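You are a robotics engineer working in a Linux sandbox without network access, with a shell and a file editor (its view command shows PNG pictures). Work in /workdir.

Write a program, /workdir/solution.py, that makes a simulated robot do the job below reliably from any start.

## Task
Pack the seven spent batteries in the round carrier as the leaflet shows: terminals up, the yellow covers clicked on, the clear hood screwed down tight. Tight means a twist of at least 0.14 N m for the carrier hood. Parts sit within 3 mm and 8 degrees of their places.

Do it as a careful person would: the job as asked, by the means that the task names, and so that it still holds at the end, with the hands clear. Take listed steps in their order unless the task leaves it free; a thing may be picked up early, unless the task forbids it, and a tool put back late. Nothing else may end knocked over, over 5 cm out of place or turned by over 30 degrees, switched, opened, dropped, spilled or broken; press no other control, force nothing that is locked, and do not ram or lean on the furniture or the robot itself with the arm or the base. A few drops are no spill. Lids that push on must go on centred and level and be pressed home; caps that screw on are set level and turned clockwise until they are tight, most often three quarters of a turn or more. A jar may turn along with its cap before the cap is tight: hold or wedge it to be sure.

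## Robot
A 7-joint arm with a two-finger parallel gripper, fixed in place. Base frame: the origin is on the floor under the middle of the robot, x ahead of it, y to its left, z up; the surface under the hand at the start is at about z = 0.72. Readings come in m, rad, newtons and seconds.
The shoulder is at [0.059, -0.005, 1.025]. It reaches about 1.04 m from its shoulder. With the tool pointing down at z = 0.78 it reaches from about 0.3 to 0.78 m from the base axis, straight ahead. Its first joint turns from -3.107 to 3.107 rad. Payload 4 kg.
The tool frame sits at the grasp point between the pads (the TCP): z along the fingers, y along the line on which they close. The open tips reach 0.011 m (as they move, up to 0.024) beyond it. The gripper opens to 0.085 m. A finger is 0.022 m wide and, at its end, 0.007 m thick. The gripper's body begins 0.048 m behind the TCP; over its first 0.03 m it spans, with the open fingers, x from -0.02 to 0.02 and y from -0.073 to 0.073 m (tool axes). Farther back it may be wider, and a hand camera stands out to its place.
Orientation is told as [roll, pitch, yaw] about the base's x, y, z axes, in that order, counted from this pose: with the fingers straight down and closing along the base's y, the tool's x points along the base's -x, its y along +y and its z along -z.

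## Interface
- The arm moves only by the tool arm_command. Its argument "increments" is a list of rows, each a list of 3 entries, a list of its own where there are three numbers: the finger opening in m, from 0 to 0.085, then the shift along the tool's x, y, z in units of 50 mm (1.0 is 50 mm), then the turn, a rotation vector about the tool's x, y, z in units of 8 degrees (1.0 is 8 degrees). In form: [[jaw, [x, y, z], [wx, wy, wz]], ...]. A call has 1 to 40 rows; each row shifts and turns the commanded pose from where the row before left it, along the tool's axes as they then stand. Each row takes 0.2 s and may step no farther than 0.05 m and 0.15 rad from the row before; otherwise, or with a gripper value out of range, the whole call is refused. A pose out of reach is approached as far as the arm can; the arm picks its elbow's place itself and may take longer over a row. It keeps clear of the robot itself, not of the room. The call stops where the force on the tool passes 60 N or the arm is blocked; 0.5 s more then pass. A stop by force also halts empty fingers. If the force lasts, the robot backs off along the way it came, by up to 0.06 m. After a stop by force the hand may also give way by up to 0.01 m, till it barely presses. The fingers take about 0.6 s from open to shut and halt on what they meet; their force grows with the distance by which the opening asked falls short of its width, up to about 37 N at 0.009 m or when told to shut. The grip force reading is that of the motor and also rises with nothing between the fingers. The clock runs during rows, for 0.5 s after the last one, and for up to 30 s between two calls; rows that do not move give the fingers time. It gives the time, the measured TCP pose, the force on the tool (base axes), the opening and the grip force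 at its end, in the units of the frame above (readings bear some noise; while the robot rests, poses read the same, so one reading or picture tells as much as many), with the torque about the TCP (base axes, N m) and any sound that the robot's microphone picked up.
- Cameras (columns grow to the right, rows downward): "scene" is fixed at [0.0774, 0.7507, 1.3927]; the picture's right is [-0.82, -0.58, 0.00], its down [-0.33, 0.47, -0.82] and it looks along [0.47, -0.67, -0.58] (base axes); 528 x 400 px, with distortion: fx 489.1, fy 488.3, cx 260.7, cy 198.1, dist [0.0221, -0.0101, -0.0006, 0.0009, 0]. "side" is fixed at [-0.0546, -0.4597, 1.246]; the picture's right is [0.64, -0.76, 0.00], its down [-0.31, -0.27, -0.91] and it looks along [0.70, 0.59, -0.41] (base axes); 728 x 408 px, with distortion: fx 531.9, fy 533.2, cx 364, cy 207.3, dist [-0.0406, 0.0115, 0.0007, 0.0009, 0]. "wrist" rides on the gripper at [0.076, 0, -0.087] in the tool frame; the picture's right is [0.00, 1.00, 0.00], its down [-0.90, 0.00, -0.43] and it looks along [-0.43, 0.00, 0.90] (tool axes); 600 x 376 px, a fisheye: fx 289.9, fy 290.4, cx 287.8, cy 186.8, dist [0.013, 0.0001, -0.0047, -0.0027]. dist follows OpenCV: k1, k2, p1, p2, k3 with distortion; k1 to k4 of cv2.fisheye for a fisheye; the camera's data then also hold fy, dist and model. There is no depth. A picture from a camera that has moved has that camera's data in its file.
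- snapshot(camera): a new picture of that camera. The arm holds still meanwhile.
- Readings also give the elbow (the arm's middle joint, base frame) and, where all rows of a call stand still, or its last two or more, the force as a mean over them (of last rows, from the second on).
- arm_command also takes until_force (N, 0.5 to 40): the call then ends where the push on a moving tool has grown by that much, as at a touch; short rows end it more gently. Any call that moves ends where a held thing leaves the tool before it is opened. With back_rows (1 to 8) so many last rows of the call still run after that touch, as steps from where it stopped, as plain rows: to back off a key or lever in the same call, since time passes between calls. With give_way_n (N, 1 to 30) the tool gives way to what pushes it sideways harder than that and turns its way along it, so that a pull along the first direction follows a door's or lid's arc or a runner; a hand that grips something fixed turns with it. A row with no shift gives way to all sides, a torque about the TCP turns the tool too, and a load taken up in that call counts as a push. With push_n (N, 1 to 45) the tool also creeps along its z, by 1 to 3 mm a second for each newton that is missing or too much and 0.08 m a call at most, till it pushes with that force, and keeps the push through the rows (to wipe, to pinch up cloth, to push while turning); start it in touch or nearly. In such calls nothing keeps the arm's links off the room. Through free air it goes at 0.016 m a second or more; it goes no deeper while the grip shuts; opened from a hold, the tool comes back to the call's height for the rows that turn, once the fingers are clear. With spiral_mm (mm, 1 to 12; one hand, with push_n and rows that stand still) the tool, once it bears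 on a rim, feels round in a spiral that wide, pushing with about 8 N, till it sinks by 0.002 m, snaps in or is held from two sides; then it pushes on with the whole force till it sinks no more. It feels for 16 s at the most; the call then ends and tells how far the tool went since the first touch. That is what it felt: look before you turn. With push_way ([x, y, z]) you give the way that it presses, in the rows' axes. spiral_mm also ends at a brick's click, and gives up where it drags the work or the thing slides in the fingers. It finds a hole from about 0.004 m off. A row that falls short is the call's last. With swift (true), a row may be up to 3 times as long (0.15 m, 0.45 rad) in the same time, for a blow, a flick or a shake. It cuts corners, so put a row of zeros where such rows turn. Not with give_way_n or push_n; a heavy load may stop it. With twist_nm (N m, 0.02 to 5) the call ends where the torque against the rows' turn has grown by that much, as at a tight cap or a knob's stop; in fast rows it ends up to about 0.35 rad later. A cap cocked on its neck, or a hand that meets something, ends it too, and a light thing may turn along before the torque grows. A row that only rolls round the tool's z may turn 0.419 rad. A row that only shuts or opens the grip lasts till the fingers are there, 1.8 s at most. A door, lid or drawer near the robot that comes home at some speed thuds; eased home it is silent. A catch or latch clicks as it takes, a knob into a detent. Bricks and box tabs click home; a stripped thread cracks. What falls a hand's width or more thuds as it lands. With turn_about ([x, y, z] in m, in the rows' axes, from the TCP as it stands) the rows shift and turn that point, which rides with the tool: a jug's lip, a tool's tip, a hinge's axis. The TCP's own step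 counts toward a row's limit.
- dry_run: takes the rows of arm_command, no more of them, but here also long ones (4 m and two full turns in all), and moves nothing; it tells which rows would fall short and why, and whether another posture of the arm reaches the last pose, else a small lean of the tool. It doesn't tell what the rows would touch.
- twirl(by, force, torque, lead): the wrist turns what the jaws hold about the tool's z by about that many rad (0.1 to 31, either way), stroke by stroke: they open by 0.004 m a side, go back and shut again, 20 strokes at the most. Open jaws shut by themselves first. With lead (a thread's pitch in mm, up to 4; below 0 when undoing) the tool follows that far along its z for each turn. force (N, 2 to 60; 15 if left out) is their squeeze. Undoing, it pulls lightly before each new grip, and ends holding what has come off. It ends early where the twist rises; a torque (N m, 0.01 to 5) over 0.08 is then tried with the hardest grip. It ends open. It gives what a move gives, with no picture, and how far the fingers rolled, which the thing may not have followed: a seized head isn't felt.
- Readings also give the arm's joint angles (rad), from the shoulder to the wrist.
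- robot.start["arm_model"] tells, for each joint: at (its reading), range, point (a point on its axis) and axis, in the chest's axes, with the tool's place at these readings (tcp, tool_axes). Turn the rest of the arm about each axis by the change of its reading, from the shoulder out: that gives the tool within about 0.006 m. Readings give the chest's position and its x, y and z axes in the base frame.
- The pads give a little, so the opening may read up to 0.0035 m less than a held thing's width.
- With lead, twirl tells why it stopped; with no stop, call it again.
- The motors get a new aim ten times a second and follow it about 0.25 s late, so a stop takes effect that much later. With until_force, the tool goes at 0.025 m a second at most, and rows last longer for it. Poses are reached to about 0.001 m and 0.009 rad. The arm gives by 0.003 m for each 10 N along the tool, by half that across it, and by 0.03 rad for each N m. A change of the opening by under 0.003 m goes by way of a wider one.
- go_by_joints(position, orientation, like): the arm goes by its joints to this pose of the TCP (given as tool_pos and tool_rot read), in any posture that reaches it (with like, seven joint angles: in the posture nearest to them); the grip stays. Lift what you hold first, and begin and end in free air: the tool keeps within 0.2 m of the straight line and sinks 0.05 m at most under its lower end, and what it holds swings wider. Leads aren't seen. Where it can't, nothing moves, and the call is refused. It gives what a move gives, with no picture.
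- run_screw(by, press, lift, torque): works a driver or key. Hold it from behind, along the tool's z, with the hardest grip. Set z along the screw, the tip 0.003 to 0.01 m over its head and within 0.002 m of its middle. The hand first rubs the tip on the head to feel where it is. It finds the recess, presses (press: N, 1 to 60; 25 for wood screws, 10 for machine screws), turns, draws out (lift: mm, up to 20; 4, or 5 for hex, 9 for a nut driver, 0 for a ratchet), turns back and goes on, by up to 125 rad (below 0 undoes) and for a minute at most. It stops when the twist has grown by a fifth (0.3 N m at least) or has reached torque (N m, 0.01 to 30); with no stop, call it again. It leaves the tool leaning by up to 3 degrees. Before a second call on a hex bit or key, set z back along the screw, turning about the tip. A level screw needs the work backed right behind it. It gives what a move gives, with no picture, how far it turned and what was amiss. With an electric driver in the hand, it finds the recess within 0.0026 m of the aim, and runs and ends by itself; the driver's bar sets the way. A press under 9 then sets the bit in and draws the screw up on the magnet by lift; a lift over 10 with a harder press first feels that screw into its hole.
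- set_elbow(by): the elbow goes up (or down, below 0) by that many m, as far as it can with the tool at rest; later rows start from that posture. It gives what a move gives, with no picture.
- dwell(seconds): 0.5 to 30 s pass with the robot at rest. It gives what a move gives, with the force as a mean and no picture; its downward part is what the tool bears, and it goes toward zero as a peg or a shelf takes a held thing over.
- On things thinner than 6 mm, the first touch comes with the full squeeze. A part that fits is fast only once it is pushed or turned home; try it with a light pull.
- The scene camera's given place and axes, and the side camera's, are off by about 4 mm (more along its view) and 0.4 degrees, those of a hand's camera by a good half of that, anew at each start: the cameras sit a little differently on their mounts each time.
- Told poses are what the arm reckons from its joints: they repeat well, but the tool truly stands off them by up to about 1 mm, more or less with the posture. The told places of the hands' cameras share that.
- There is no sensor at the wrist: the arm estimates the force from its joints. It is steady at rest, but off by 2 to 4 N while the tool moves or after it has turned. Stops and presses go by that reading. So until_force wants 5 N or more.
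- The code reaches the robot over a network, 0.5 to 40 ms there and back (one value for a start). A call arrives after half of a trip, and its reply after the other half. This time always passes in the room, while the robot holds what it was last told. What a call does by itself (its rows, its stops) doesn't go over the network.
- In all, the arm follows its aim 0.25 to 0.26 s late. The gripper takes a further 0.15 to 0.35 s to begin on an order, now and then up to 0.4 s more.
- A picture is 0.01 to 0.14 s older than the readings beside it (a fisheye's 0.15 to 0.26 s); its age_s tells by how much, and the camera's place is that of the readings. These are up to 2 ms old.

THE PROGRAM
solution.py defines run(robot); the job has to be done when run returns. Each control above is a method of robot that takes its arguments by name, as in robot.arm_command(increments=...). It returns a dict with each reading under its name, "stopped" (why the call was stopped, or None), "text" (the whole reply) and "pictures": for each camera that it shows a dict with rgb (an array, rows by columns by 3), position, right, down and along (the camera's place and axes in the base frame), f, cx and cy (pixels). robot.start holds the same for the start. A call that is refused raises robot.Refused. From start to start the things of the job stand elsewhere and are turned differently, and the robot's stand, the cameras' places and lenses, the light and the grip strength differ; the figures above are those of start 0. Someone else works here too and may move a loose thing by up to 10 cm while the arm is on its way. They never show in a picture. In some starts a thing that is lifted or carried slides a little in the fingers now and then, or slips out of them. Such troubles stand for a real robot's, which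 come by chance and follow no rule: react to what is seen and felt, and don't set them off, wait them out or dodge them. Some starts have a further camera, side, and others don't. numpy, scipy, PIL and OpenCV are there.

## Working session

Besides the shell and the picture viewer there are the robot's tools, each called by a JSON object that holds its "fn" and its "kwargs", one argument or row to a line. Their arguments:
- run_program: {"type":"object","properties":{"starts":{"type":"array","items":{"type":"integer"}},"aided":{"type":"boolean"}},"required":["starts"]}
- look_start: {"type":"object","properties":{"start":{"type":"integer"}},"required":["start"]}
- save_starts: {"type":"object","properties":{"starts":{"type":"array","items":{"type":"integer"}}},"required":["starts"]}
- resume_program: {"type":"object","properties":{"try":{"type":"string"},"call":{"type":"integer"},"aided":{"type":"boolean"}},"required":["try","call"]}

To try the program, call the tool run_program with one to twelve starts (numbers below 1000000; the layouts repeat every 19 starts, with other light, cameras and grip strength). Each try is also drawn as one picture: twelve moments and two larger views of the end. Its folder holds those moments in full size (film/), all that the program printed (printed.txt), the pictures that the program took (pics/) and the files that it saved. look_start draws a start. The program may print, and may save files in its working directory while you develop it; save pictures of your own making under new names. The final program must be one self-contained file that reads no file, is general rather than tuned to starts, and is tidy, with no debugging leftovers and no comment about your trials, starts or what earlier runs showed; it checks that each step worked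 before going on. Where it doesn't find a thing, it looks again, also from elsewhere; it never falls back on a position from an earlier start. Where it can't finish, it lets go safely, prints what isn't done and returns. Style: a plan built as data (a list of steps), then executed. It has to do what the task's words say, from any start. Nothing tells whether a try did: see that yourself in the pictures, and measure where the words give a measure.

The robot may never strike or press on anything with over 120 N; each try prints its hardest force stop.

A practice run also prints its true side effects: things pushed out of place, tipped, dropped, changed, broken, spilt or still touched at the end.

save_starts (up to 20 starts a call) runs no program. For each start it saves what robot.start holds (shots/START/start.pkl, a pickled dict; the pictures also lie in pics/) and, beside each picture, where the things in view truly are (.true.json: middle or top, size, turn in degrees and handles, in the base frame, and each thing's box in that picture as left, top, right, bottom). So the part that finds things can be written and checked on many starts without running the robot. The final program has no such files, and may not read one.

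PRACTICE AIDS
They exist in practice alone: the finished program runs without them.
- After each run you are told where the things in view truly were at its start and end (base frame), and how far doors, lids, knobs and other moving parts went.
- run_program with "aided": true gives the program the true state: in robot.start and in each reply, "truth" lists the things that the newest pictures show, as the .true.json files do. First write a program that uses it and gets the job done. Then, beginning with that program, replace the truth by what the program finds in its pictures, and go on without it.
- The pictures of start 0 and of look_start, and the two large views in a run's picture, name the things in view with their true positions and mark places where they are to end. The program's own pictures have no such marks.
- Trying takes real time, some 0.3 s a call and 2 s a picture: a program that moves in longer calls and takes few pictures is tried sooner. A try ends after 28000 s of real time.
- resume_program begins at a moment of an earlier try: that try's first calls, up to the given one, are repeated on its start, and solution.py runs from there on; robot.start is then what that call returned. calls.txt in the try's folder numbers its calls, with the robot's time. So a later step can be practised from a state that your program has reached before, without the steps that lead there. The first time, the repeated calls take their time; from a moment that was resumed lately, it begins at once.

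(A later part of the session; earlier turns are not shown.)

{"fn": "run_program", "kwargs": {
  "starts": [0,1,19,20,21,41,45,62],
  "aided": true
}}

```text
start 0: the program ran to its end; ended at 2335 s after 695 calls; force stops 0; side effects: none; picture: runs/019_start0/film.png
truly, at the start (base frame, m): large battery middle [0.536, -0.015, 0.76], turned 144.0 degrees; block battery middle [0.557, -0.193, 0.744], turned 67.0 degrees; medium battery middle [0.601, -0.161, 0.745], turned 98.0 degrees; block battery middle [0.511, 0.117, 0.744], turned -174.0 degrees; large battery middle [0.62, 0.035, 0.76], turned -174.0 degrees; block battery middle [0.736, -0.108, 0.753], turned 89.0 degrees; medium battery middle [0.65, -0.088, 0.754], turned 54.0 degrees; terminal cover middle [0.757, -0.178, 0.728], turned -64.0 degrees; terminal cover middle [0.525, -0.078, 0.735], turned 27.0 degrees; terminal cover middle [0.527, -0.137, 0.732], turned 167.0 degrees; carrier hood middle [0.595, 0.421, 0.779], turned -165.0 degrees
truly, at the end (base frame, m): large battery middle [0.583, 0.155, 0.77], turned 169.0 degrees; block battery middle [0.67, 0.225, 0.763], turned 52.0 degrees; medium battery middle [0.67, 0.136, 0.764], turned 121.0 degrees; block battery middle [0.584, 0.205, 0.763], turned 154.0 degrees; large battery middle [0.571, 0.048, 0.745], turned 29.0 degrees; block battery middle [0.622, 0.124, 0.763], turned 77.0 degrees; medium battery middle [0.622, 0.235, 0.764], turned 55.0 degrees; terminal cover middle [0.67, 0.225, 0.784], turned 52.0 degrees; terminal cover middle [0.584, 0.205, 0.784], turned -26.0 degrees; terminal cover middle [0.622, 0.124, 0.784], turned -103.0 degrees; carrier hood middle [0.595, 0.421, 0.779],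 turned -165.0 degrees; battery carrier middle [0.634, 0.18, 0.779], turned -90.0 degrees; battery board middle [0.634, 0.18, 0.724], turned -90.0 degrees; leaflet middle [0.85, 0.18, 0.853], turned -90.0 degrees; plain carton middle [0.999, -0.013, 0.816], turned -106.0 degrees; green-marked carton middle [0.983, 0.311, 0.821], turned -93.0 degrees
truly, parts that move: red carton top front flap turns from 90 (shut) to 0 (open) degrees: -52.8 at the start, -52.8 to -52.8 on the way, -52.8 at the end; green-marked carton top front flap turns from 90 (shut) to 0 (open) degrees: -1 at the start, -1 to -1 on the way, -1 at the end; plain carton top front flap turns from 90 (shut) to 0 (open) degrees: 2 at the start, 2 to 2 on the way, 2 at the end; small carton top front flap turns from 90 (shut) to 0 (open) degrees: 48.2 at the start, 48.2 to 48.2 on the way, 48.2 at the end; small carton tape length turns from 0 (shut) to 165 (open) degrees: -90 at the start, -90 to -90 on the way, -90 at the end; plain carton tape length turns from 0 (shut) to 165 (open) degrees: -90 at the start, -90 to -90 on the way, -90 at the end; green-marked carton tape length turns from 0 (shut) to 165 (open) degrees: -90 at the start, -90 to -90 on the way, -90 at the end; red carton tape length turns from 0 (shut) to 165 (open) degrees: -0 at the start, -0 to -0 on the way, -0 at the end
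Could not put a block battery into socket 2 this time: the block slipped out of the fingers.
Could not put a block battery into socket 2 this time: the fingers did not close on the block.
Could not put a block battery into socket 2 this time: the block is no longer where it was seen.
Could not put a block battery into socket 2 this time: the fingers did not close on the block.
Could not put a block battery into socket 6 this time: the hand cannot get at the block.
Could not put a block battery into socket 6 this time: the block is no longer where it was seen.
Could not put a block battery into socket 6 this time: the fingers did not close on the block.
Could not put a block battery into socket 6 this time: the block is no longer where it was seen.
Could not put a block battery into socket 6 this time: the block is no longer where it was seen.
Could not put a block battery into socket 6 this time: the block slipped out of the fingers.
Could not put a block battery into socket 6 this time: the hand cannot get at the block.
Could not click a cover onto the battery in socket 6 this time: the cover is no longer where it was seen.
The carrier is packed and its hood is tight.

start 1: the program ran to its end; ended at 514 s after 276 calls; force stops 0; side effects: none; picture: runs/019_start1/film.png
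truly, at the start (base frame, m): large battery middle [0.535, -0.1, 0.76], turned 36.0 degrees; block battery middle [0.517, -0.246, 0.744], turned -15.0 degrees; medium battery middle [0.672, -0.208, 0.754], turned 61.0 degrees; block battery middle [0.585, -0.126, 0.753], turned -91.0 degrees; large battery middle [0.779, -0.197, 0.751], turned 134.0 degrees; block battery middle [0.522, 0.227, 0.753], turned 2.0 degrees; medium battery middle [0.624, -0.043, 0.754], turned 74.0 degrees; terminal cover middle [0.739, -0.253, 0.728], turned -168.0 degrees; terminal cover middle [0.472, -0.163, 0.735], turned -50.0 degrees; terminal cover middle [0.604, -0.302, 0.728], turned 136.0 degrees; carrier hood middle [0.57, 0.384, 0.779], turned -76.0 degrees; battery carrier middle [0.585, 0.08, 0.779], turned -90.0 degrees; battery board middle [0.585, 0.08, 0.724], turned -90.0 degrees; leaflet middle [0.8, 0.08, 0.853], turned -90.0 degrees; plain carton top front flap middle [0.95, -0.114, 0.944], turned to 2.0 degrees (shut 90.0, open 0.0); plain carton middle [0.949, -0.114, 0.816], turned -106.0 degrees
truly, at the end (base frame, m): large battery middle [0.643, 0.08, 0.77], turned 84.0 degrees; block battery middle [0.534, 0.105, 0.763], turned -26.0 degrees; medium battery middle [0.621, 0.036, 0.764], turned 84.0 degrees; block battery middle [0.622, 0.124, 0.763], turned -129.0 degrees; large battery middle [0.534, 0.055, 0.77], turned 136.0 degrees; block battery middle [0.573, 0.025, 0.763], turned -103.0 degrees; medium battery middle [0.573, 0.135, 0.764], turned 117.0 degrees; terminal cover middle [0.534, 0.105, 0.784], turned 154.0 degrees; terminal cover middle [0.573, 0.025, 0.784], turned -103.0 degrees; terminal cover middle [0.622, 0.124, 0.784],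 turned -129.0 degrees; carrier hood middle [0.57, 0.384, 0.779], turned -76.0 degrees; battery carrier middle [0.586, 0.08, 0.779], turned -90.0 degrees; battery board middle [0.585, 0.08, 0.724], turned -90.0 degrees; leaflet middle [0.8, 0.08, 0.853], turned -90.0 degrees; foil-lined carton middle [0.954, 0.044, 0.801], turned -93.0 degrees; plain carton middle [0.949, -0.114, 0.816], turned -106.0 degrees
truly, parts that move: plain carton top front flap turns from 90 (shut) to 0 (open) degrees: 2 at the start, 2 to 2 on the way, 2 at the end; red carton top front flap turns from 90 (shut) to 0 (open) degrees: -52.8 at the start, -52.8 to -52.8 on the way, -52.8 at the end; green-marked carton top front flap turns from 90 (shut) to 0 (open) degrees: -1 at the start, -1 to -1 on the way, -1 at the end; small carton top front flap turns from 90 (shut) to 0 (open) degrees: 48.2 at the start, 48.2 to 48.2 on the way, 48.2 at the end; plain carton tape length turns from 0 (shut) to 165 (open) degrees: -90 at the start, -90 to -90 on the way, -90 at the end; small carton tape length turns from 0 (shut) to 165 (open) degrees: -90 at the start, -90 to -90 on the way, -90 at the end; small carton far side panel turns from 0 (shut) to 88 (open) degrees: 0 at the start, 0 to 0 on the way, 0 at the end; green-marked carton tape length turns from 0 (shut) to 165 (open) degrees: -90 at the start, -90 to -90 on the way, -90 at the end
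Could not put a large battery into socket 5 this time: the large slipped out of the fingers.
Could not put a large battery into socket 5 this time: the large slipped out of the fingers.
Could not put a block battery into socket 6 this time: the block slipped out of the fingers.
The carrier is packed and its hood is tight.

start 19: the program ran to its end; ended at 879 s after 400 calls; force stops 0; side effects: none; picture: runs/019_start19/film.png
truly, at the start (base frame, m): large battery middle [0.536, -0.015, 0.76], turned 144.0 degrees; block battery middle [0.557, -0.193, 0.744], turned 67.0 degrees; medium battery middle [0.601, -0.161, 0.745], turned 98.0 degrees; block battery middle [0.511, 0.117, 0.744], turned -174.0 degrees; large battery middle [0.62, 0.035, 0.76], turned -175.0 degrees; block battery middle [0.736, -0.108, 0.753], turned 89.0 degrees; medium battery middle [0.65, -0.088, 0.754], turned 54.0 degrees; terminal cover middle [0.757, -0.178, 0.728], turned -64.0 degrees; terminal cover middle [0.525, -0.078, 0.735], turned 27.0 degrees; terminal cover middle [0.526, -0.137, 0.732], turned 167.0 degrees; carrier hood middle [0.595, 0.421, 0.779], turned -165.0 degrees
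truly, at the end (base frame, m): large battery middle [0.584, 0.156, 0.77], turned -177.0 degrees; block battery middle [0.623, 0.124, 0.763], turned 77.0 degrees; medium battery middle [0.671, 0.136, 0.764], turned 76.0 degrees; block battery middle [0.584, 0.206, 0.763], turned 154.0 degrees; large battery middle [0.693, 0.18, 0.77], turned -115.0 degrees; block battery middle [0.672, 0.225, 0.763], turned 51.0 degrees; medium battery middle [0.623, 0.236, 0.764], turned 52.0 degrees; terminal cover middle [0.648, 0.199, 0.747], turned 51.0 degrees; terminal cover middle [0.672, 0.225, 0.784], turned 51.0 degrees; terminal cover middle [0.584, 0.206, 0.784], turned -26.0 degrees; carrier hood middle [0.595, 0.421, 0.779], turned -165.0 degrees; battery carrier middle [0.636, 0.18, 0.779], turned -90.0 degrees; battery board middle [0.635, 0.18, 0.724], turned -90.0 degrees; leaflet middle [0.85, 0.18, 0.853], turned -90.0 degrees; green-marked carton top front flap middle [0.983, 0.31, 0.956], turned to -1.0 degrees (shut 90.0, open 0.0); green-marked carton middle [0.983, 0.31, 0.821], turned -94.0 degrees
truly, parts that move: red carton top front flap turns from 90 (shut) to 0 (open) degrees: -52.8 at the start, -52.8 to -52.8 on the way, -52.8 at the end; green-marked carton top front flap turns from 90 (shut) to 0 (open) degrees: -1 at the start, -1 to -1 on the way, -1 at the end; plain carton top front flap turns from 90 (shut) to 0 (open) degrees: 2 at the start, 2 to 2 on the way, 2 at the end; small carton top front flap turns from 90 (shut) to 0 (open) degrees: 48.2 at the start, 48.2 to 48.2 on the way, 48.2 at the end; small carton tape length turns from 0 (shut) to 165 (open) degrees: -90 at the start, -90 to -90 on the way, -90 at the end; plain carton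 tape length turns from 0 (shut) to 165 (open) degrees: -90 at the start, -90 to -90 on the way, -90 at the end; small carton far side panel turns from 0 (shut) to 88 (open) degrees: 0 at the start, 0 to 0 on the way, 0 at the end; small carton top left flap turns from 90 (shut) to 0 (open) degrees: -12 at the start, -12 to -12 on the way, -12 at the end
Could not click a cover onto the battery in socket 2 this time: the cover slipped out of the fingers.
Could not click a cover onto the battery in socket 4 this time: the fingers did not close on the cover.
Could not click a cover onto the battery in socket 4 this time: the cover is no longer where it was seen.
Could not click a cover onto the battery in socket 6 this time: the fingers did not close on the cover.
Could not click a cover onto the battery in socket 6 this time: the fingers did not close on the cover.
Could not click a cover onto the battery in socket 6 this time: the fingers did not close on the cover.
Could not click a cover onto the battery in socket 6 this time: the fingers did not close on the cover.
Could not click a cover onto the battery in socket 6 this time: the fingers did not close on the cover.
Could not click a cover onto the battery in socket 6 this time: the fingers did not close on the cover.
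Could not click a cover onto the battery in socket 6 this time: the fingers did not close on the cover.
Could not click a cover onto the battery in socket 6 this time: the fingers did not close on the cover.
Not done: click a cover onto the battery in socket 6.

start 20: the program ran to its end; ended at 501 s after 252 calls; force stops 0; side effects: none; picture: runs/019_start20/film.png
truly, at the start (base frame, m): large battery middle [0.535, -0.1, 0.76], turned 36.0 degrees; block battery middle [0.517, -0.246, 0.744], turned -15.0 degrees; medium battery middle [0.672, -0.208, 0.754], turned 61.0 degrees; block battery middle [0.585, -0.126, 0.753], turned -91.0 degrees; large battery middle [0.779, -0.197, 0.751], turned 134.0 degrees; block battery middle [0.522, 0.227, 0.753], turned 2.0 degrees; medium battery middle [0.624, -0.043, 0.754], turned 74.0 degrees; terminal cover middle [0.739, -0.253, 0.728], turned -168.0 degrees; terminal cover middle [0.472, -0.163, 0.735], turned -50.0 degrees; terminal cover middle [0.604, -0.302, 0.728], turned 136.0 degrees; carrier hood middle [0.57, 0.384, 0.779], turned -76.0 degrees
truly, at the end (base frame, m): large battery middle [0.641, 0.079, 0.77], turned 96.0 degrees; block battery middle [0.532, 0.106, 0.763], turned -26.0 degrees; medium battery middle [0.619, 0.036, 0.764], turned 99.0 degrees; block battery middle [0.62, 0.125, 0.763], turned -129.0 degrees; large battery middle [0.532, 0.055, 0.77], turned 115.0 degrees; block battery middle [0.57, 0.025, 0.763], turned -103.0 degrees; medium battery middle [0.571, 0.135, 0.764], turned 120.0 degrees; terminal cover middle [0.532, 0.106, 0.784], turned 154.0 degrees; terminal cover middle [0.57, 0.025, 0.784], turned 77.0 degrees; terminal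 cover middle [0.62, 0.125, 0.784], turned -129.0 degrees; carrier hood middle [0.569, 0.384, 0.779], turned -76.0 degrees; battery carrier middle [0.584, 0.08, 0.779], turned -90.0 degrees; battery board middle [0.584, 0.08, 0.724], turned -90.0 degrees; leaflet middle [0.8, 0.08, 0.853], turned -90.0 degrees; foil-lined carton top front flap middle [0.934, 0.045, 0.905], turned to -35.1 degrees (shut 90.0, open 0.0); plain carton middle [0.949, -0.114, 0.816], turned -106.0 degrees
truly, parts that move: red carton top front flap turns from 90 (shut) to 0 (open) degrees: -52.8 at the start, -52.8 to -52.8 on the way, -52.8 at the end; green-marked carton top front flap turns from 90 (shut) to 0 (open) degrees: -1 at the start, -1 to -1 on the way, -1 at the end; foil-lined carton top front flap turns from 90 (shut) to 0 (open) degrees: -35.1 at the start, -35.1 to -35.1 on the way, -35.1 at the end; plain carton top front flap turns from 90 (shut) to 0 (open) degrees: 2 at the start, 2 to 2 on the way, 2 at the end; small carton top front flap turns from 90 (shut) to 0 (open) degrees: 48.2 at the start, 48.2 to 48.2 on the way, 48.2 at the end; small carton tape length turns from 0 (shut) to 165 (open) degrees: -90 at the start, -90 to -90 on the way, -90 at the end; plain carton tape length turns from 0 (shut) to 165 (open) degrees: -90 at the start, -90 to -90 on the way, -90 at the end; small carton far side panel turns from 0 (shut) to 88 (open) degrees: 0 at the start, 0 to 0 on the way, 0 at the end
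Could not put a block battery into socket 4 this time: the block slipped out of the fingers.
Could not put a block battery into socket 4 this time: the fingers did not close on the block.
The carrier is packed and its hood is tight.

start 21: the program ran to its end; ended at 647 s after 336 calls; force stops 0; side effects: none; picture: runs/019_start21/film.png
truly, at the start (base frame, m): large battery middle [0.691, -0.119, 0.76], turned -26.0 degrees; block battery middle [0.782, -0.262, 0.733], turned -7.0 degrees; medium battery middle [0.768, -0.316, 0.745], turned -62.0 degrees; block battery middle [0.561, 0.015, 0.744], turned -37.0 degrees; large battery middle [0.763, -0.054, 0.76], turned 7.0 degrees; block battery middle [0.564, -0.259, 0.744], turned 103.0 degrees; medium battery middle [0.565, 0.189, 0.745], turned 123.0 degrees; terminal cover middle [0.658, -0.323, 0.728], turned -24.0 degrees; terminal cover middle [0.564, -0.161, 0.733], turned -62.0 degrees; terminal cover middle [0.614, -0.249, 0.728], turned -144.0 degrees; carrier hood middle [0.685, 0.288, 0.779], turned -90.0 degrees
truly, at the end (base frame, m): large battery middle [0.743, 0.08, 0.77], turned -71.0 degrees; block battery middle [0.673, 0.024, 0.763], turned -103.0 degrees; medium battery middle [0.722, 0.035, 0.764], turned -106.0 degrees; block battery middle [0.635, 0.105, 0.763], turned -26.0 degrees; large battery middle [0.635, 0.055, 0.77], turned 34.0 degrees; block battery middle [0.722, 0.124, 0.763], turned -129.0 degrees; medium battery middle [0.673, 0.135, 0.764], turned 167.0 degrees; terminal cover middle [0.722, 0.124, 0.784], turned 51.0 degrees; terminal cover middle [0.673, 0.024, 0.784], turned 77.0 degrees; terminal cover middle [0.635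, 0.105, 0.784], turned -26.0 degrees; carrier hood middle [0.685, 0.288, 0.779], turned -90.0 degrees; battery carrier middle [0.686, 0.08, 0.779], turned -90.0 degrees; battery board middle [0.685, 0.08, 0.724], turned -90.0 degrees; leaflet middle [0.908, 0.071, 0.853], turned -90.0 degrees; foil-lined carton top front flap middle [1.034, 0.045, 0.905], turned to -35.1 degrees (shut 90.0, open 0.0); foil-lined carton middle [1.054, 0.044, 0.801], turned -93.0 degrees
truly, parts that move: red carton top front flap turns from 90 (shut) to 0 (open) degrees: -52.8 at the start, -52.8 to -52.8 on the way, -52.8 at the end; green-marked carton top front flap turns from 90 (shut) to 0 (open) degrees: -1 at the start, -1 to -1 on the way, -1 at the end; foil-lined carton top front flap turns from 90 (shut) to 0 (open) degrees: -35.1 at the start, -35.1 to -35.1 on the way, -35.1 at the end; plain carton top front flap turns from 90 (shut) to 0 (open) degrees: 2 at the start, 2 to 2 on the way, 2 at the end; small carton top front flap turns from 90 (shut) to 0 (open) degrees: 48.2 at the start, 48.2 to 48.2 on the way, 48.2 at the end; small carton tape length turns from 0 (shut) to 165 (open) degrees: -90 at the start, -90 to -90 on the way, -90 at the end; plain carton tape length turns from 0 (shut) to 165 (open) degrees: -90 at the start, -90 to -90 on the way, -90 at the end; green-marked carton tape length turns from 0 (shut) to 165 (open) degrees: -90 at the start, -90 to -90 on the way, -90 at the end
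Could not put a large battery into socket 1 this time: the fingers did not close on the large.
Could not put a medium battery into socket 7 this time: the medium slipped out of the fingers.
Could not put a medium battery into socket 7 this time: the medium slipped out of the fingers.
Could not put a block battery into socket 6 this time: the block slipped out of the fingers.
The carrier is packed and its hood is tight.

start 41: the program ran to its end; ended at 440 s after 240 calls; force stops 0; side effects: none; picture: runs/019_start41/film.png
truly, at the start (base frame, m): large battery middle [0.669, -0.014, 0.76], turned 168.0 degrees; block battery middle [0.562, -0.172, 0.744], turned 96.0 degrees; medium battery middle [0.454, -0.024, 0.745], turned 68.0 degrees; block battery middle [0.747, -0.074, 0.744], turned 158.0 degrees; large battery middle [0.457, 0.224, 0.751], turned 4.0 degrees; block battery middle [0.475, -0.141, 0.744], turned -6.0 degrees; medium battery middle [0.817, -0.123, 0.745], turned 111.0 degrees; terminal cover middle [0.649, 0.044, 0.737], turned -30.0 degrees; terminal cover middle [0.633, -0.18, 0.728], turned 16.0 degrees; terminal cover middle [0.546, -0.074, 0.737], turned -76.0 degrees; carrier hood middle [0.579, 0.409, 0.779], turned 8.0 degrees; battery carrier middle [0.585, 0.18, 0.779], turned -90.0 degrees; battery board middle [0.585, 0.18, 0.724], turned -90.0 degrees
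truly, at the end (base frame, m): large battery middle [0.642, 0.18, 0.77], turned -131.0 degrees; block battery middle [0.621, 0.224, 0.763], turned 52.0 degrees; medium battery middle [0.572, 0.236, 0.764], turned 140.0 degrees; block battery middle [0.573, 0.124, 0.763], turned -103.0 degrees; large battery middle [0.533, 0.155, 0.77], turned -105.0 degrees; block battery middle [0.533, 0.205, 0.763], turned 154.0 degrees; medium battery middle [0.621, 0.135, 0.764], turned -165.0 degrees; terminal cover middle [0.533, 0.205, 0.784], turned -26.0 degrees; terminal cover middle [0.621, 0.224, 0.784], turned 51.0 degrees; terminal cover middle [0.573, 0.124, 0.784], turned -103.0 degrees; carrier hood middle [0.578, 0.409, 0.779], turned 8.0 degrees; battery carrier middle [0.585, 0.18, 0.779], turned -90.0 degrees; battery board middle [0.584, 0.18, 0.724], turned -90.0 degrees; leaflet middle [0.8, 0.18, 0.853], turned -90.0 degrees; foil-lined carton top front flap middle [0.934, 0.145, 0.905], turned to -35.1 degrees (shut 90.0, open 0.0); foil-lined carton middle [0.954, 0.144, 0.801], turned -93.0 degrees
truly, parts that move: red carton top front flap turns from 90 (shut) to 0 (open) degrees: -52.8 at the start, -52.8 to -52.8 on the way, -52.8 at the end; green-marked carton top front flap turns from 90 (shut) to 0 (open) degrees: -1 at the start, -1 to -1 on the way, -1 at the end; plain carton top front flap turns from 90 (shut) to 0 (open) degrees: 2 at the start, 2 to 2 on the way, 2 at the end; foil-lined carton top front flap turns from 90 (shut) to 0 (open) degrees: -35.1 at the start, -35.1 to -35.1 on the way, -35.1 at the end; small carton top front flap turns from 90 (shut) to 0 (open) degrees: 48.2 at the start, 48.2 to 48.2 on the way, 48.2 at the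 end; small carton tape length turns from 0 (shut) to 165 (open) degrees: -90 at the start, -90 to -90 on the way, -90 at the end; plain carton tape length turns from 0 (shut) to 165 (open) degrees: -90 at the start, -90 to -90 on the way, -90 at the end; small carton far side panel turns from 0 (shut) to 88 (open) degrees: 0 at the start, 0 to 0 on the way, 0 at the end
Could not put a block battery into socket 2 this time: the block slipped out of the fingers.
The carrier is packed and its hood is tight.

start 45: the program ran to its end; ended at 443 s after 240 calls; force stops 0; side effects: none; picture: runs/019_start45/film.png
truly, at the start (base frame, m): large battery middle [0.782, -0.223, 0.751], turned 87.0 degrees; block battery middle [0.713, -0.133, 0.753], turned 39.0 degrees; medium battery middle [0.617, -0.257, 0.745], turned 11.0 degrees; block battery middle [0.514, 0.075, 0.744], turned -60.0 degrees; large battery middle [0.633, -0.115, 0.76], turned 34.0 degrees; block battery middle [0.644, -0.198, 0.744], turned -81.0 degrees; medium battery middle [0.545, -0.239, 0.745], turned -78.0 degrees; terminal cover middle [0.563, -0.076, 0.737], turned 116.0 degrees; terminal cover middle [0.686, 0.0, 0.737], turned 128.0 degrees; terminal cover middle [0.699, -0.071, 0.737], turned 34.0 degrees; carrier hood middle [0.597, 0.351, 0.779], turned 62.0 degrees
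truly, at the end (base frame, m): large battery middle [0.585, 0.105, 0.77], turned 142.0 degrees; block battery middle [0.585, 0.155, 0.763], turned 154.0 degrees; medium battery middle [0.623, 0.185, 0.764], turned 23.0 degrees; block battery middle [0.623, 0.075, 0.763], turned -103.0 degrees; large battery middle [0.693, 0.13, 0.77], turned 78.0 degrees; block battery middle [0.672, 0.174, 0.763], turned -128.0 degrees; medium battery middle [0.671, 0.086, 0.764], turned -40.0 degrees; terminal cover middle [0.585, 0.155, 0.784], turned 154.0 degrees; terminal cover middle [0.623, 0.075, 0.784], turned 78.0 degrees; terminal cover middle [0.672, 0.174, 0.784], turned 52.0 degrees; carrier hood middle [0.597, 0.351, 0.779], turned 62.0 degrees; battery carrier middle [0.636, 0.13, 0.779], turned -90.0 degrees; battery board middle [0.635, 0.13, 0.724], turned -90.0 degrees; leaflet middle [0.86, 0.103, 0.853], turned -88.0 degrees; green-marked carton middle [0.983, 0.26, 0.821], turned -94.0 degrees; plain carton top front flap middle [1.0, -0.064, 0.944], turned to 2.0 degrees (shut 90.0, open 0.0)
truly, parts that move: red carton top front flap turns from 90 (shut) to 0 (open) degrees: -52.8 at the start, -52.8 to -52.8 on the way, -52.8 at the end; green-marked carton top front flap turns from 90 (shut) to 0 (open) degrees: -1 at the start, -1 to -1 on the way, -1 at the end; plain carton top front flap turns from 90 (shut) to 0 (open) degrees: 2 at the start, 2 to 2 on the way, 2 at the end; small carton top front flap turns from 90 (shut) to 0 (open) degrees: 48.2 at the start, 48.2 to 48.2 on the way, 48.2 at the end; small carton tape length turns from 0 (shut) to 165 (open) degrees: -90 at the start, -90 to -90 on the way, -90 at the end; green-marked carton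 tape length turns from 0 (shut) to 165 (open) degrees: -90 at the start, -90 to -90 on the way, -90 at the end; small carton top left flap turns from 90 (shut) to 0 (open) degrees: -12 at the start, -12 to -12 on the way, -12 at the end; small carton far side panel turns from 0 (shut) to 88 (open) degrees: 0 at the start, 0 to 0 on the way, 0 at the end
Could not put a block battery into socket 2 this time: the block slipped out of the fingers.
Could not put a block battery into socket 2 this time: the fingers did not close on the block.
The carrier is packed and its hood is tight.

start 62: the program ran to its end; ended at 374 s after 210 calls; force stops 0; side effects: none; picture: runs/019_start62/film.png
truly, at the start (base frame, m): large battery middle [0.597, -0.08, 0.76], turned 77.0 degrees; block battery middle [0.455, -0.085, 0.744], turned 85.0 degrees; medium battery middle [0.513, -0.016, 0.754], turned 147.0 degrees; block battery middle [0.505, -0.237, 0.744], turned -95.0 degrees; large battery middle [0.574, 0.009, 0.76], turned -87.0 degrees; block battery middle [0.635, -0.016, 0.753], turned -157.0 degrees; medium battery middle [0.625, -0.267, 0.745], turned -167.0 degrees; terminal cover middle [0.561, -0.228, 0.728], turned 118.0 degrees; terminal cover middle [0.616, -0.208, 0.728], turned 122.0 degrees; terminal cover middle [0.684, -0.153, 0.737], turned 28.0 degrees; carrier hood middle [0.56, 0.407, 0.779], turned 140.0 degrees
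truly, at the end (base frame, m): large battery middle [0.534, 0.105, 0.77], turned 119.0 degrees; block battery middle [0.621, 0.175, 0.763], turned -129.0 degrees; medium battery middle [0.573, 0.185, 0.764], turned 124.0 degrees; block battery middle [0.573, 0.075, 0.763], turned -103.0 degrees; large battery middle [0.643, 0.13, 0.77], turned -42.0 degrees; block battery middle [0.534, 0.154, 0.763], turned 154.0 degrees; medium battery middle [0.622, 0.085, 0.764], turned -97.0 degrees; terminal cover middle [0.573, 0.075, 0.784], turned 77.0 degrees; terminal cover middle [0.534, 0.154, 0.784], turned 154.0 degrees; terminal cover middle [0.621, 0.175, 0.784], turned 51.0 degrees; carrier hood middle [0.56, 0.407, 0.779], turned 140.0 degrees; battery carrier middle [0.586, 0.13, 0.779], turned -90.0 degrees; battery board middle [0.585, 0.13, 0.724], turned -90.0 degrees; leaflet middle [0.807, 0.112, 0.853], turned -92.0 degrees; plain carton middle [0.949, -0.064, 0.816], turned -106.0 degrees; green-marked carton middle [0.933, 0.26, 0.821], turned -94.0 degrees
truly, parts that move: red carton top front flap turns from 90 (shut) to 0 (open) degrees: -52.8 at the start, -52.8 to -52.8 on the way, -52.8 at the end; green-marked carton top front flap turns from 90 (shut) to 0 (open) degrees: -1 at the start, -1 to -1 on the way, -1 at the end; plain carton top front flap turns from 90 (shut) to 0 (open) degrees: 2 at the start, 2 to 2 on the way, 2 at the end; small carton top front flap turns from 90 (shut) to 0 (open) degrees: 48.2 at the start, 48.2 to 48.2 on the way, 48.2 at the end; small carton tape length turns from 0 (shut) to 165 (open) degrees: -90 at the start, -90 to -90 on the way, -90 at the end; plain carton tape length turns from 0 (shut) to 165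 (open) degrees: -90 at the start, -90 to -90 on the way, -90 at the end; green-marked carton tape length turns from 0 (shut) to 165 (open) degrees: -90 at the start, -90 to -90 on the way, -90 at the end; small carton top left flap turns from 90 (shut) to 0 (open) degrees: -12 at the start, -12 to -12 on the way, -12 at the end
Could not put a medium battery into socket 3 this time: the medium slipped out of the fingers.
The carrier is packed and its hood is tight.
```

```bash
cd /workdir/runs; grep -v "carrier pic.*True\|arm_\|lowered" 019_start0/log.txt | awk -F'[][#]' '$2>150' | cut -c1-150 | head -120
```

```text
[152#76]   hold pic20 (-0.5 -0.1 0.1) pitch -1.4 q=0.70 err(-0.4 -0.6 0.2) tilt 1/1
[165#84]   seated pic21 True q=0.54 err(0.3 -1.4 -0.0) tilt 0/0
[165#84] PACK block 1
[167#86]  sharpen pic22 block True [ 0.736 -0.108  0.753] moved (0.1 0.3 0.0) q=0.74 tilt 0 err(-0.3 0.2 -0.1) tilt 0/0 dyaw 0
[174#90]  picked d0 cost 0.0 w=0.0175 tooltilt 0
[180#94]   hold pic23 (-1.2 0.3 -0.1) pitch -0.5 q=0.67 err(-0.5 -0.9 -1.1) tilt 0/0 dyaw 0
[182#95] DROP block
[186#99] TROUBLE the block slipped out of the fingers
[188#100] PACK block 1
[188#100] SEARCH {'block': 1} [[0.65, 0.198, 0.868]]
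[207#109] find 3 views; missing {}
[207#109]     block [0.651 0.199 0.762] q=0.57 tilt 0 err(-0.3 -0.3 -0.6) tilt 0/0 dyaw -2
[226#111]  sharpen pic27 block True [0.651 0.198 0.762] moved (0.7 -0.2 0.1) q=0.56 tilt 0 err(0.4 -0.5 -0.6) tilt 0/0 dyaw 2
[234#116] TROUBLE the fingers did not close on the block
[237#117] PACK block 1
[237#117] SEARCH {'block': 1} [[0.651, 0.198, 0.762]]
[252#125] find 3 views; missing {}
[252#125]     block [0.651 0.198 0.763] q=0.55 tilt 0 err(-0.3 -0.6 -0.4) tilt 0/0 dyaw -0
[271#127]  sharpen pic31 block False [0.651 0.198 0.763] moved (0.0 0.0 0.0) q=0.45 tilt 0 err(-0.3 -0.6 -0.4) tilt 0/0 dyaw -0
[271#127] TROUBLE the block is no longer where it was seen
[276#128] PACK block 1
[276#128] SEARCH {'block': 1} [[0.651, 0.198, 0.763]]
[294#137] find 3 views; missing {'block': 1}
[346#148] find 8 views; missing {'block': 1}
[413#162] find 14 views; missing {'block': 1}
[462#172] find 18 views; missing {}
[462#172]     block [0.651 0.198 0.763] q=0.67 tilt 0 err(0.3 -0.8 -0.1) tilt 0/0 dyaw -1
[487#174]  sharpen pic50 block True [0.651 0.198 0.763] moved (-0.1 -0.1 0.2) q=0.53 tilt 0 err(0.2 -0.8 0.1) tilt 0/0 dyaw 1
[495#179] TROUBLE the fingers did not close on the block
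[498#180] PACK block 1
[498#180] SEARCH {'block': 1} [[0.651, 0.198, 0.763]]
[514#188] find 3 views; missing {'block': 1}
[566#199] find 8 views; missing {'block': 1}
[635#213] find 14 views; missing {'block': 1}
[686#225] find 18 views; missing {}
[686#225]     block [0.703 0.143 0.741] q=0.56 tilt 123 err(51.6 -56.3 -22.0) tilt 123/0 dyaw -12
[713#227]  sharpen pic69 block True [ 0.557 -0.193  0.744] moved (-0.2 0.9 0.0) q=0.56 tilt 0 err(-0.1 -0.2 -0.1) tilt 0/0 dyaw 2
[720#231]  picked d0 cost 0.1 w=0.0175 tooltilt 0
[726#235]   hold pic70 (0.2 0.3 0.2) pitch -0.8 q=0.64 err(0.2 -0.0 0.7) tilt 1/1 dyaw 0
[739#243]   seated pic71 True q=0.52 err(-0.3 -1.3 0.1) tilt 0/0 dyaw -0
[739#243] PACK block 3
[742#245]  sharpen pic72 block True [0.511 0.116 0.744] moved (-0.5 -0.8 0.0) q=0.51 tilt 0 err(-0.3 -0.7 -0.1) tilt 0/0 dyaw 0
[749#249]  picked d0 cost 0.0 w=0.0175 tooltilt 0
[751#251]   hold pic73 (0.7 0.4 5.1) pitch -1.0 q=0.84 err(0.5 -0.7 -0.2) tilt 1/0 dyaw -0
[763#259]   seated pic74 True q=0.62 err(-0.0 -1.0 0.0) tilt 0/0 dyaw 0
[763#259] PACK block 5
[763#259] TROUBLE the hand cannot get at the block
[766#260] PACK block 5
[766#260] SEARCH {'block': 1} [[0.703, 0.143, 0.741]]
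[786#270] find 3 views; missing {}
[786#270]     block [0.651 0.199 0.763] q=0.54 tilt 0 err(0.1 -0.4 -0.4) tilt 0/0 dyaw 1
[811#272]  sharpen pic78 block False [0.651 0.199 0.763] moved (0.0 0.0 0.0) q=0.42 tilt 0 err(0.1 -0.4 -0.4) tilt 0/0 dyaw 1
[811#272] TROUBLE the block is no longer where it was seen
[816#273] PACK block 5
[816#273] SEARCH {'block': 1} [[0.651, 0.199, 0.763]]
[833#281] find 3 views; missing {'block': 1}
[883#292] find 8 views; missing {'block': 1}
[950#306] find 14 views; missing {'block': 1}
[999#316] find 18 views; missing {}
[999#316]     block [0.651 0.198 0.763] q=0.58 tilt 0 err(0.0 -0.6 -0.0) tilt 0/0 dyaw -2
[1021#318]  sharpen pic97 block True [0.652 0.199 0.763] moved (0.7 0.3 0.3) q=0.50 tilt 0 err(0.8 -0.3 0.3) tilt 0/0 dyaw 0
[1029#323] TROUBLE the fingers did not close on the block
[1031#324] PACK block 5
[1031#324] SEARCH {'block': 1} [[0.652, 0.199, 0.763]]
[1047#332] find 3 views; missing {'block': 1}
[1095#343] find 8 views; missing {'block': 1}
[1164#357] find 14 views; missing {'block': 1}
[1216#369] find 18 views; missing {}
[1216#369]     block [0.699 0.197 0.812] q=0.63 tilt 85 err(26.7 -28.3 49.0) tilt 85/0 dyaw -68
[1244#372]  sharpen pic116 block True [0.693 0.201 0.779] moved (-5.5 4.0 -33.0) q=0.44 tilt 101 err(21.2 -24.3 16.0) tilt 101/0 dyaw 53
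[1252#376]  picked d1 cost 11.8 w=0.0329 tooltilt 58
[1252#376]  put_down
[1263#380]   hold pic117 (-6.2 0.4 -10.0) pitch -1.9 q=0.24 err(-7.5 -167.0 36.2) tilt 2/0 dyaw -34
[1274#388]  sharpen pic118 block False [0.575 0.04  0.753] moved (0.0 0.0 0.0) q=0.13 tilt 1 err(-8.2 -164.9 -9.9) tilt 1/0 dyaw -34
[1274#388] TROUBLE the block is no longer where it was seen
[1277#389] PACK block 5
[1277#389] SEARCH {'block': 1} [[0.575, 0.04, 0.753]]
[1290#396] find 3 views; missing {'block': 1}
[1337#407] find 8 views; missing {'block': 1}
[1406#421] find 14 views; missing {'block': 1}
[1457#433] find 18 views; missing {}
[1457#433]     block [0.65  0.198 0.762] q=0.53 tilt 0 err(-0.2 -0.5 -0.5) tilt 0/0 dyaw -1
[1495#436]  sharpen pic137 block False [0.65  0.198 0.762] moved (0.0 0.0 0.0) q=0.45 tilt 0 err(-0.2 -0.5 -0.5) tilt 0/0 dyaw -1
[1495#436] TROUBLE the block is no longer where it was seen
[1500#437] PACK block 5
[1500#437] SEARCH {'block': 1} [[0.65, 0.198, 0.762]]
[1519#446] find 3 views; missing {'block': 1}
[1571#457] find 8 views; missing {'block': 1}
[1638#471] find 14 views; missing {'block': 1}
[1687#481] find 18 views; missing {}
[1687#481]     block [0.65  0.199 0.763] q=0.50 tilt 0 err(-0.4 -0.4 -0.0) tilt 0/0 dyaw -0
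[1709#483]  sharpen pic156 block True [0.65  0.198 0.763] moved (0.8 -0.5 -0.0) q=0.55 tilt 0 err(0.4 -0.9 -0.1) tilt 0/0 dyaw -1
[1717#487] TROUBLE the block slipped out of the fingers
[1720#488] PACK block 5
[1720#488] SEARCH {'block': 1} [[0.651, 0.198, 0.793]]
[1736#496] find 3 views; missing {'block': 1}
[1787#507] find 8 views; missing {'block': 1}
[1856#521] find 14 views; missing {'block': 1}
[1907#533] find 18 views; missing {}
[1907#533]     block [0.705 0.15  0.742] q=0.52 tilt 129 err(59.9 -47.8 -21.1) tilt 129/0 dyaw 27
[1907#533] TROUBLE the hand cannot get at the block
[1934#534] PACK block 5
[1934#534] SEARCH {'block': 1} [[0.705, 0.15, 0.742]]
[1950#542] find 3 views; missing {'block': 1}
[2002#553] find 8 views; missing {'block': 1}
[2069#567] find 14 views; missing {'block': 1}
[2118#577] find 18 views; missing {}
[2118#577]     block [0.645 0.198 0.763] q=0.51 tilt 0 err(0.1 -0.4 -0.0) tilt 0/0 dyaw 1
[2136#579]  sharpen pic193 block True [0.644 0.198 0.765] moved (-0.9 0.3 1.6) q=0.51 tilt 0 err(-0.8 -0.1 1.6) tilt 0/0 dyaw -1
[2144#583]  picked d0 cost 2.4 w=0.0175 tooltilt 0
[2146#585]   hold pic194 (0.5 0.3 0.1) pitch -1.1 q=0.64 err(-0.7 -1.3 0.9) tilt 1/0 dyaw -0
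[2158#593]   seated pic195 True q=0.57 err(-0.5 0.6 -0.2) tilt 0/0 dyaw 1
[2158#593] PACK cover 1
[2164#596]  sharpen pic196 cover True [ 0.757 -0.179  0.728] moved (-0.0 -0.2 0.0) q=0.90 tilt 0 err(0.4 -0.6 0.1) tilt 0/0 dyaw -0
[2170#600]  picked d0 cost 0.2 w=0.0224 tooltilt 0
[2177#604]   hold pic197 (-0.3 0.0 0.1) pitch 0.2 q=0.86 err(0.3 0.1 0.5) tilt 0/1 dyaw 0
[2187#612]   seated pic198 True q=0.87 err(-0.3 -0.7 -0.3) tilt 0/0 dyaw -1
[2187#612] PACK cover 3
[2194#616]  sharpen pic199 cover True [ 0.523 -0.078  0.735] moved (-2.0 -0.1 -0.4) q=0.85 tilt 24 err(-0.2 -0.1 -0.3) tilt 24/25 dyaw 1
[2204#621]  picked d0 cost 1.0 w=0.0224 tooltilt 24
```

```bash
cd /workdir/runs; grep -v "carrier pic.*True" 019_start19/log.txt | sed -n '/DROP/,$p' | cut -c1-170 | grep -v "PACK\|SEARCH\|find 3" | head -50; for s in 1 20 21 41 45 62; do echo == $s; grep -v "carrier pic.*True\|arm_\|PACK\|SEARCH\|find 3" 019_start$s/log.txt | grep -A7 DROP | grep -v "slipped"| cut -c1-150; done
```

```text
[263#145] DROP cover
[268#149] TROUBLE the cover slipped out of the fingers
[289#159]     cover [0.651 0.203 0.762] q=0.88 tilt 0 err(2.6 4.4 14.6) tilt 0/0 dyaw 0
[304#161]  sharpen pic36 cover True [ 0.524 -0.077  0.735] moved (-0.6 -0.1 -0.5) q=0.85 tilt 25 err(-0.8 0.6 0.3) tilt 25/25 dyaw -0
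[311#165]  picked d0 cost 1.0 w=0.0223 tooltilt 25
[319#169]   hold pic37 (0.3 0.2 0.2) pitch 0.5 q=0.85 err(-0.3 0.3 0.4) tilt 0/0 dyaw -0
[324#173]      arm_  z=0.8035 F=[-0.7, 0.5, 0.2] Tz=0.05 w=0.0223 ff=34.8 heard: snap stopped in row 9: the force on the tool changed 
[324#173]   lowered short=0.8 lateral (-0.2 -0.1)
[326#174]      arm_ {'push_n': 18} z=0.8033 F=[-6.6, -1.2, 17.0] Tz=0.09 w=0.0223 ff=35.4 
[329#177]   seated pic38 True q=0.86 err(-2.0 0.3 -0.6) tilt 0/0 dyaw 0
[334#179]  sharpen pic39 cover True [0.647 0.2   0.749] moved (-4.0 -3.8 -13.0) q=0.74 tilt 0 err(-1.3 0.6 1.6) tilt 0/0 dyaw 0
[343#181]      arm_  z=0.7831 F=[-1.4, -0.2, -1.1] Tz=0.1 w=0.0353 ff=0.0 stopped in row 9: the force on the tool changed 
[344#182]      arm_  z=0.7832 F=[0.0, -0.8, 1.2] Tz=-0.02 w=0.0357 ff=0.1 stopped in row 3: the force on the tool changed 
[346#184] TROUBLE the fingers did not close on the cover
[364#193]     cover [0.647 0.199 0.748] q=0.74 tilt 0 err(-1.1 0.3 0.9) tilt 0/0 dyaw 0
[379#195]  sharpen pic43 cover True [ 0.527 -0.137  0.732] moved (0.2 -0.3 -0.2) q=0.90 tilt 157 err(0.7 0.4 0.3) tilt 157/25 dyaw 0
[388#199]  picked d2 cost 8.9 w=0.0229 tooltilt 27
[388#199]  put_down
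[396#203]   hold pic44 (-0.1 -0.1 0.2) pitch 2.3 q=0.88 err(0.4 -0.1 0.6) tilt 88/91 dyaw -54
[402#207]      arm_  z=0.7512 F=[0.1, 2.3, 1.8] Tz=0.17 w=0.0229 ff=35.0 stopped in row 6: the force on the tool changed 
[402#207]   lowered short=0.5 lateral (0.4 -0.5)
[416#213]  sharpen pic45 cover False [ 0.555 -0.1    0.745] moved (0.0 0.0 0.0) q=0.77 tilt 90 err(-0.3 1.1 -0.3) tilt 90/90 dyaw 21
[416#213] TROUBLE the cover is no longer where it was seen
[432#221]     cover [ 0.554 -0.1    0.745] q=0.78 tilt 90 err(-0.5 0.8 -0.4) tilt 90/90 dyaw 79
[443#223]  sharpen pic49 cover True [ 0.554 -0.099  0.745] moved (-0.6 0.9 0.0) q=0.88 tilt 90 err(-1.1 1.8 -0.4) tilt 90/90 dyaw 79
[450#227]  picked d1 cost 4.9 w=0.0223 tooltilt 45
[450#227]  put_down
[460#231]   hold pic50 (1.5 1.0 -1.1) pitch 5.7 q=0.92 err(-0.5 0.4 0.5) tilt 6/0 dyaw 0
[465#235]      arm_  z=0.7574 F=[-2.0, 0.0, 1.5] Tz=0.19 w=0.0223 ff=34.7 stopped in row 5: the force on the tool changed 
[465#235]   lowered short=1.7 lateral (0.3 0.7)
[473#239]  sharpen pic51 cover True [ 0.555 -0.099  0.737] moved (0.1 0.1 -0.1) q=0.88 tilt 0 err(-0.4 0.3 0.4) tilt 0/0 dyaw -1
[479#243]  picked d0 cost 0.0 w=0.0223 tooltilt 0
[486#247]   hold pic52 (-0.1 0.4 -0.1) pitch 2.5 q=0.87 err(-0.3 -0.4 0.2) tilt 2/0 dyaw 1
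[492#251]      arm_  z=0.8033 F=[1.1, -0.1, 1.9] Tz=-0.1 w=0.0223 ff=34.9 heard: snap stopped in row 8: the force on the tool changed 
[492#251]   lowered short=1.7 lateral (1.1 -0.8)
[493#252]      arm_ {'push_n': 18} z=0.8029 F=[-1.3, -2.0, 17.4] Tz=-0.09 w=0.0223 ff=34.0 
[496#255]   seated pic53 True q=0.90 err(-0.7 0.5 -1.0) tilt 0/0 dyaw -0
[506#259]  sharpen pic54 cover True [0.647 0.199 0.748] moved (0.3 -0.1 0.1) q=0.93 tilt 0 err(-0.8 0.2 1.0) tilt 0/0 dyaw -0
[515#261]      arm_  z=0.7835 F=[1.2, 1.0, -0.9] Tz=0.17 w=0.0403 ff=0.0 stopped in row 8: the force on the tool changed 
[516#262]      arm_  z=0.7834 F=[-1.2, 0.2, -0.7] Tz=-0.11 w=0.0403 ff=0.1 stopped in row 2: the force on the tool changed 
[518#264] TROUBLE the fingers did not close on the cover
[537#273]     cover [0.651 0.204 0.763] q=0.83 tilt 0 err(3.5 4.9 16.0) tilt 0/0 dyaw -1
[551#275]  sharpen pic58 cover True [0.646 0.2   0.748] moved (-5.4 -4.0 -15.0) q=0.69 tilt 0 err(-2.0 0.9 1.0) tilt 0/0 dyaw 1
[560#277]      arm_  z=0.783 F=[-2.3, -1.5, -1.5] Tz=0.09 w=0.0353 ff=0.1 stopped in row 8: the force on the tool changed 
[561#278]      arm_  z=0.783 F=[-1.1, 0.5, 0.1] Tz=-0.1 w=0.0353 ff=0.1 stopped in row 2: the force on the tool changed 
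[562#280] TROUBLE the fingers did not close on the cover
[580#289]     cover [0.647 0.199 0.748] q=0.67 tilt 0 err(-0.9 0.3 0.8) tilt 0/0 dyaw -1
[597#292]  sharpen pic62 cover True [0.647 0.199 0.748] moved (0.0 0.1 0.0) q=0.93 tilt 0 err(-0.9 0.4 0.8) tilt 0/0 dyaw 0
[605#294]      arm_  z=0.7833 F=[0.1, -1.2, -0.7] Tz=0.03 w=0.0357 ff=0.1 stopped in row 8: the force on the tool changed 
[606#295]      arm_  z=0.7833 F=[-0.4, 0.3, 0.9] Tz=-0.04 w=0.0357 ff=0.1 stopped in row 2: the force on the tool changed 
== 1
[348#181] DROP block
[369#194]     block [0.582 0.054 0.762] q=0.62 tilt 0 err(0.9 -0.2 -0.8) tilt 0/0 dyaw 1
[389#196]  sharpen pic44 block True [0.581 0.054 0.762] moved (-0.9 -0.0 0.2) q=0.57 tilt 0 err(-0.0 -0.2 -0.6) tilt 0/0 dyaw 1
[397#200]  picked d0 cost 3.4 w=0.0176 tooltilt 0
[399#202]   hold pic45 (-0.7 0.8 -0.1) pitch 0.0 q=0.78 err(0.8 -1.2 -1.1) tilt 0/1 dyaw -0
[406#206]   lowered short=-0.3 lateral (0.1 -0.4)
[412#210]   seated pic46 True q=0.71 err(0.7 -0.9 -0.2) tilt 0/0 dyaw 0
== 20
[233#127] DROP block
[258#141]     block [0.646 0.096 0.82 ] q=0.61 tilt 172 err(25.1 -28.5 56.9) tilt 172/0 dyaw 66
[274#143]  sharpen pic32 block True [0.656 0.11  0.747] moved (9.7 14.9 -73.1) q=0.43 tilt 55 err(34.8 -13.6 -16.2) tilt 55/0 dyaw 76
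[287#149] TROUBLE the fingers did not close on the block
[309#160]     block [0.567 0.089 0.762] q=0.68 tilt 0 err(0.4 0.4 -0.8) tilt 0/0 dyaw -1
[328#162]  sharpen pic36 block True [0.566 0.089 0.762] moved (-0.9 -0.2 -0.1) q=0.46 tilt 0 err(-0.5 0.2 -0.9) tilt 0/0 dyaw -2
[336#166]  picked d0 cost 3.4 w=0.0178 tooltilt 0
== 21
[248#126] DROP medium
[270#139]     medium [0.701 0.06  0.763] q=0.73 tilt 0 err(1.4 -0.8 -0.7) tilt 0/0
[290#142]  sharpen pic34 medium True [0.701 0.06  0.763] moved (0.0 -0.0 0.0) q=0.83 tilt 0 err(1.4 -0.8 -0.7) tilt 0/0
[298#146]  picked d0 cost 2.2 w=0.0256 tooltilt 0
[304#150]   hold pic35 (-1.0 -0.4 -0.1) pitch -0.3 q=0.67 err(0.9 -0.6 -0.7) tilt 0/1
[312#154]   lowered short=0.1 lateral (0.2 -0.5)
[317#158]   seated pic36 True q=0.66 err(0.8 0.3 -0.9) tilt 0/0
== 41
[206#111] DROP block
[231#125]     block [0.6   0.199 0.763] q=0.55 tilt 0 err(0.2 0.1 -0.1) tilt 0/0 dyaw 0
[248#127]  sharpen pic29 block True [0.6   0.2   0.763] moved (-0.2 0.8 0.1) q=0.54 tilt 0 err(0.0 1.0 -0.1) tilt 0/0 dyaw 0
[257#131]  picked d0 cost 3.3 w=0.0177 tooltilt 0
[258#133]   hold pic30 (-0.7 0.3 -0.1) pitch -0.6 q=0.80 err(1.2 0.6 -0.5) tilt 1/1 dyaw -0
[266#137]   lowered short=0.1 lateral (0.7 0.1)
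[270#141]   seated pic31 True q=0.68 err(-0.4 1.2 0.3) tilt 0/0 dyaw 0
== 45
[204#110] DROP block
[230#124]     block [0.65  0.149 0.763] q=0.54 tilt 0 err(-0.4 0.3 -0.1) tilt 0/0 dyaw -2
[248#126]  sharpen pic29 block True [0.65  0.148 0.763] moved (-0.1 -1.2 0.3) q=0.53 tilt 0 err(-0.4 -0.9 0.2) tilt 0/0 dyaw 1
[256#131] TROUBLE the fingers did not close on the block
[273#140]     block [0.649 0.149 0.763] q=0.57 tilt 0 err(-0.7 -0.1 -0.3) tilt 0/0 dyaw -0
[294#142]  sharpen pic33 block True [0.649 0.15  0.762] moved (0.2 0.8 -0.4) q=0.47 tilt 0 err(-0.5 0.7 -0.6) tilt 0/0 dyaw -1
[303#146]  picked d0 cost 3.3 w=0.0177 tooltilt 0
== 62
[126#62] DROP medium
[148#75]     medium [0.58  0.153 0.763] q=0.74 tilt 0 err(0.0 -1.0 -1.0) tilt 0/0
[162#77]  sharpen pic21 medium True [0.58  0.153 0.763] moved (0.2 0.4 0.3) q=0.72 tilt 0 err(0.2 -0.6 -0.7) tilt 0/0
[170#81]  picked d0 cost 1.7 w=0.0257 tooltilt 0
[172#83]   hold pic22 (-0.2 0.1 0.1) pitch -0.3 q=0.67 err(-0.7 -0.3 -1.2) tilt 0/0
[180#87]   lowered short=-0.2 lateral (0.1 -0.1)
[184#91]   seated pic23 True q=0.63 err(-0.9 -0.4 -0.4) tilt 0/0
```

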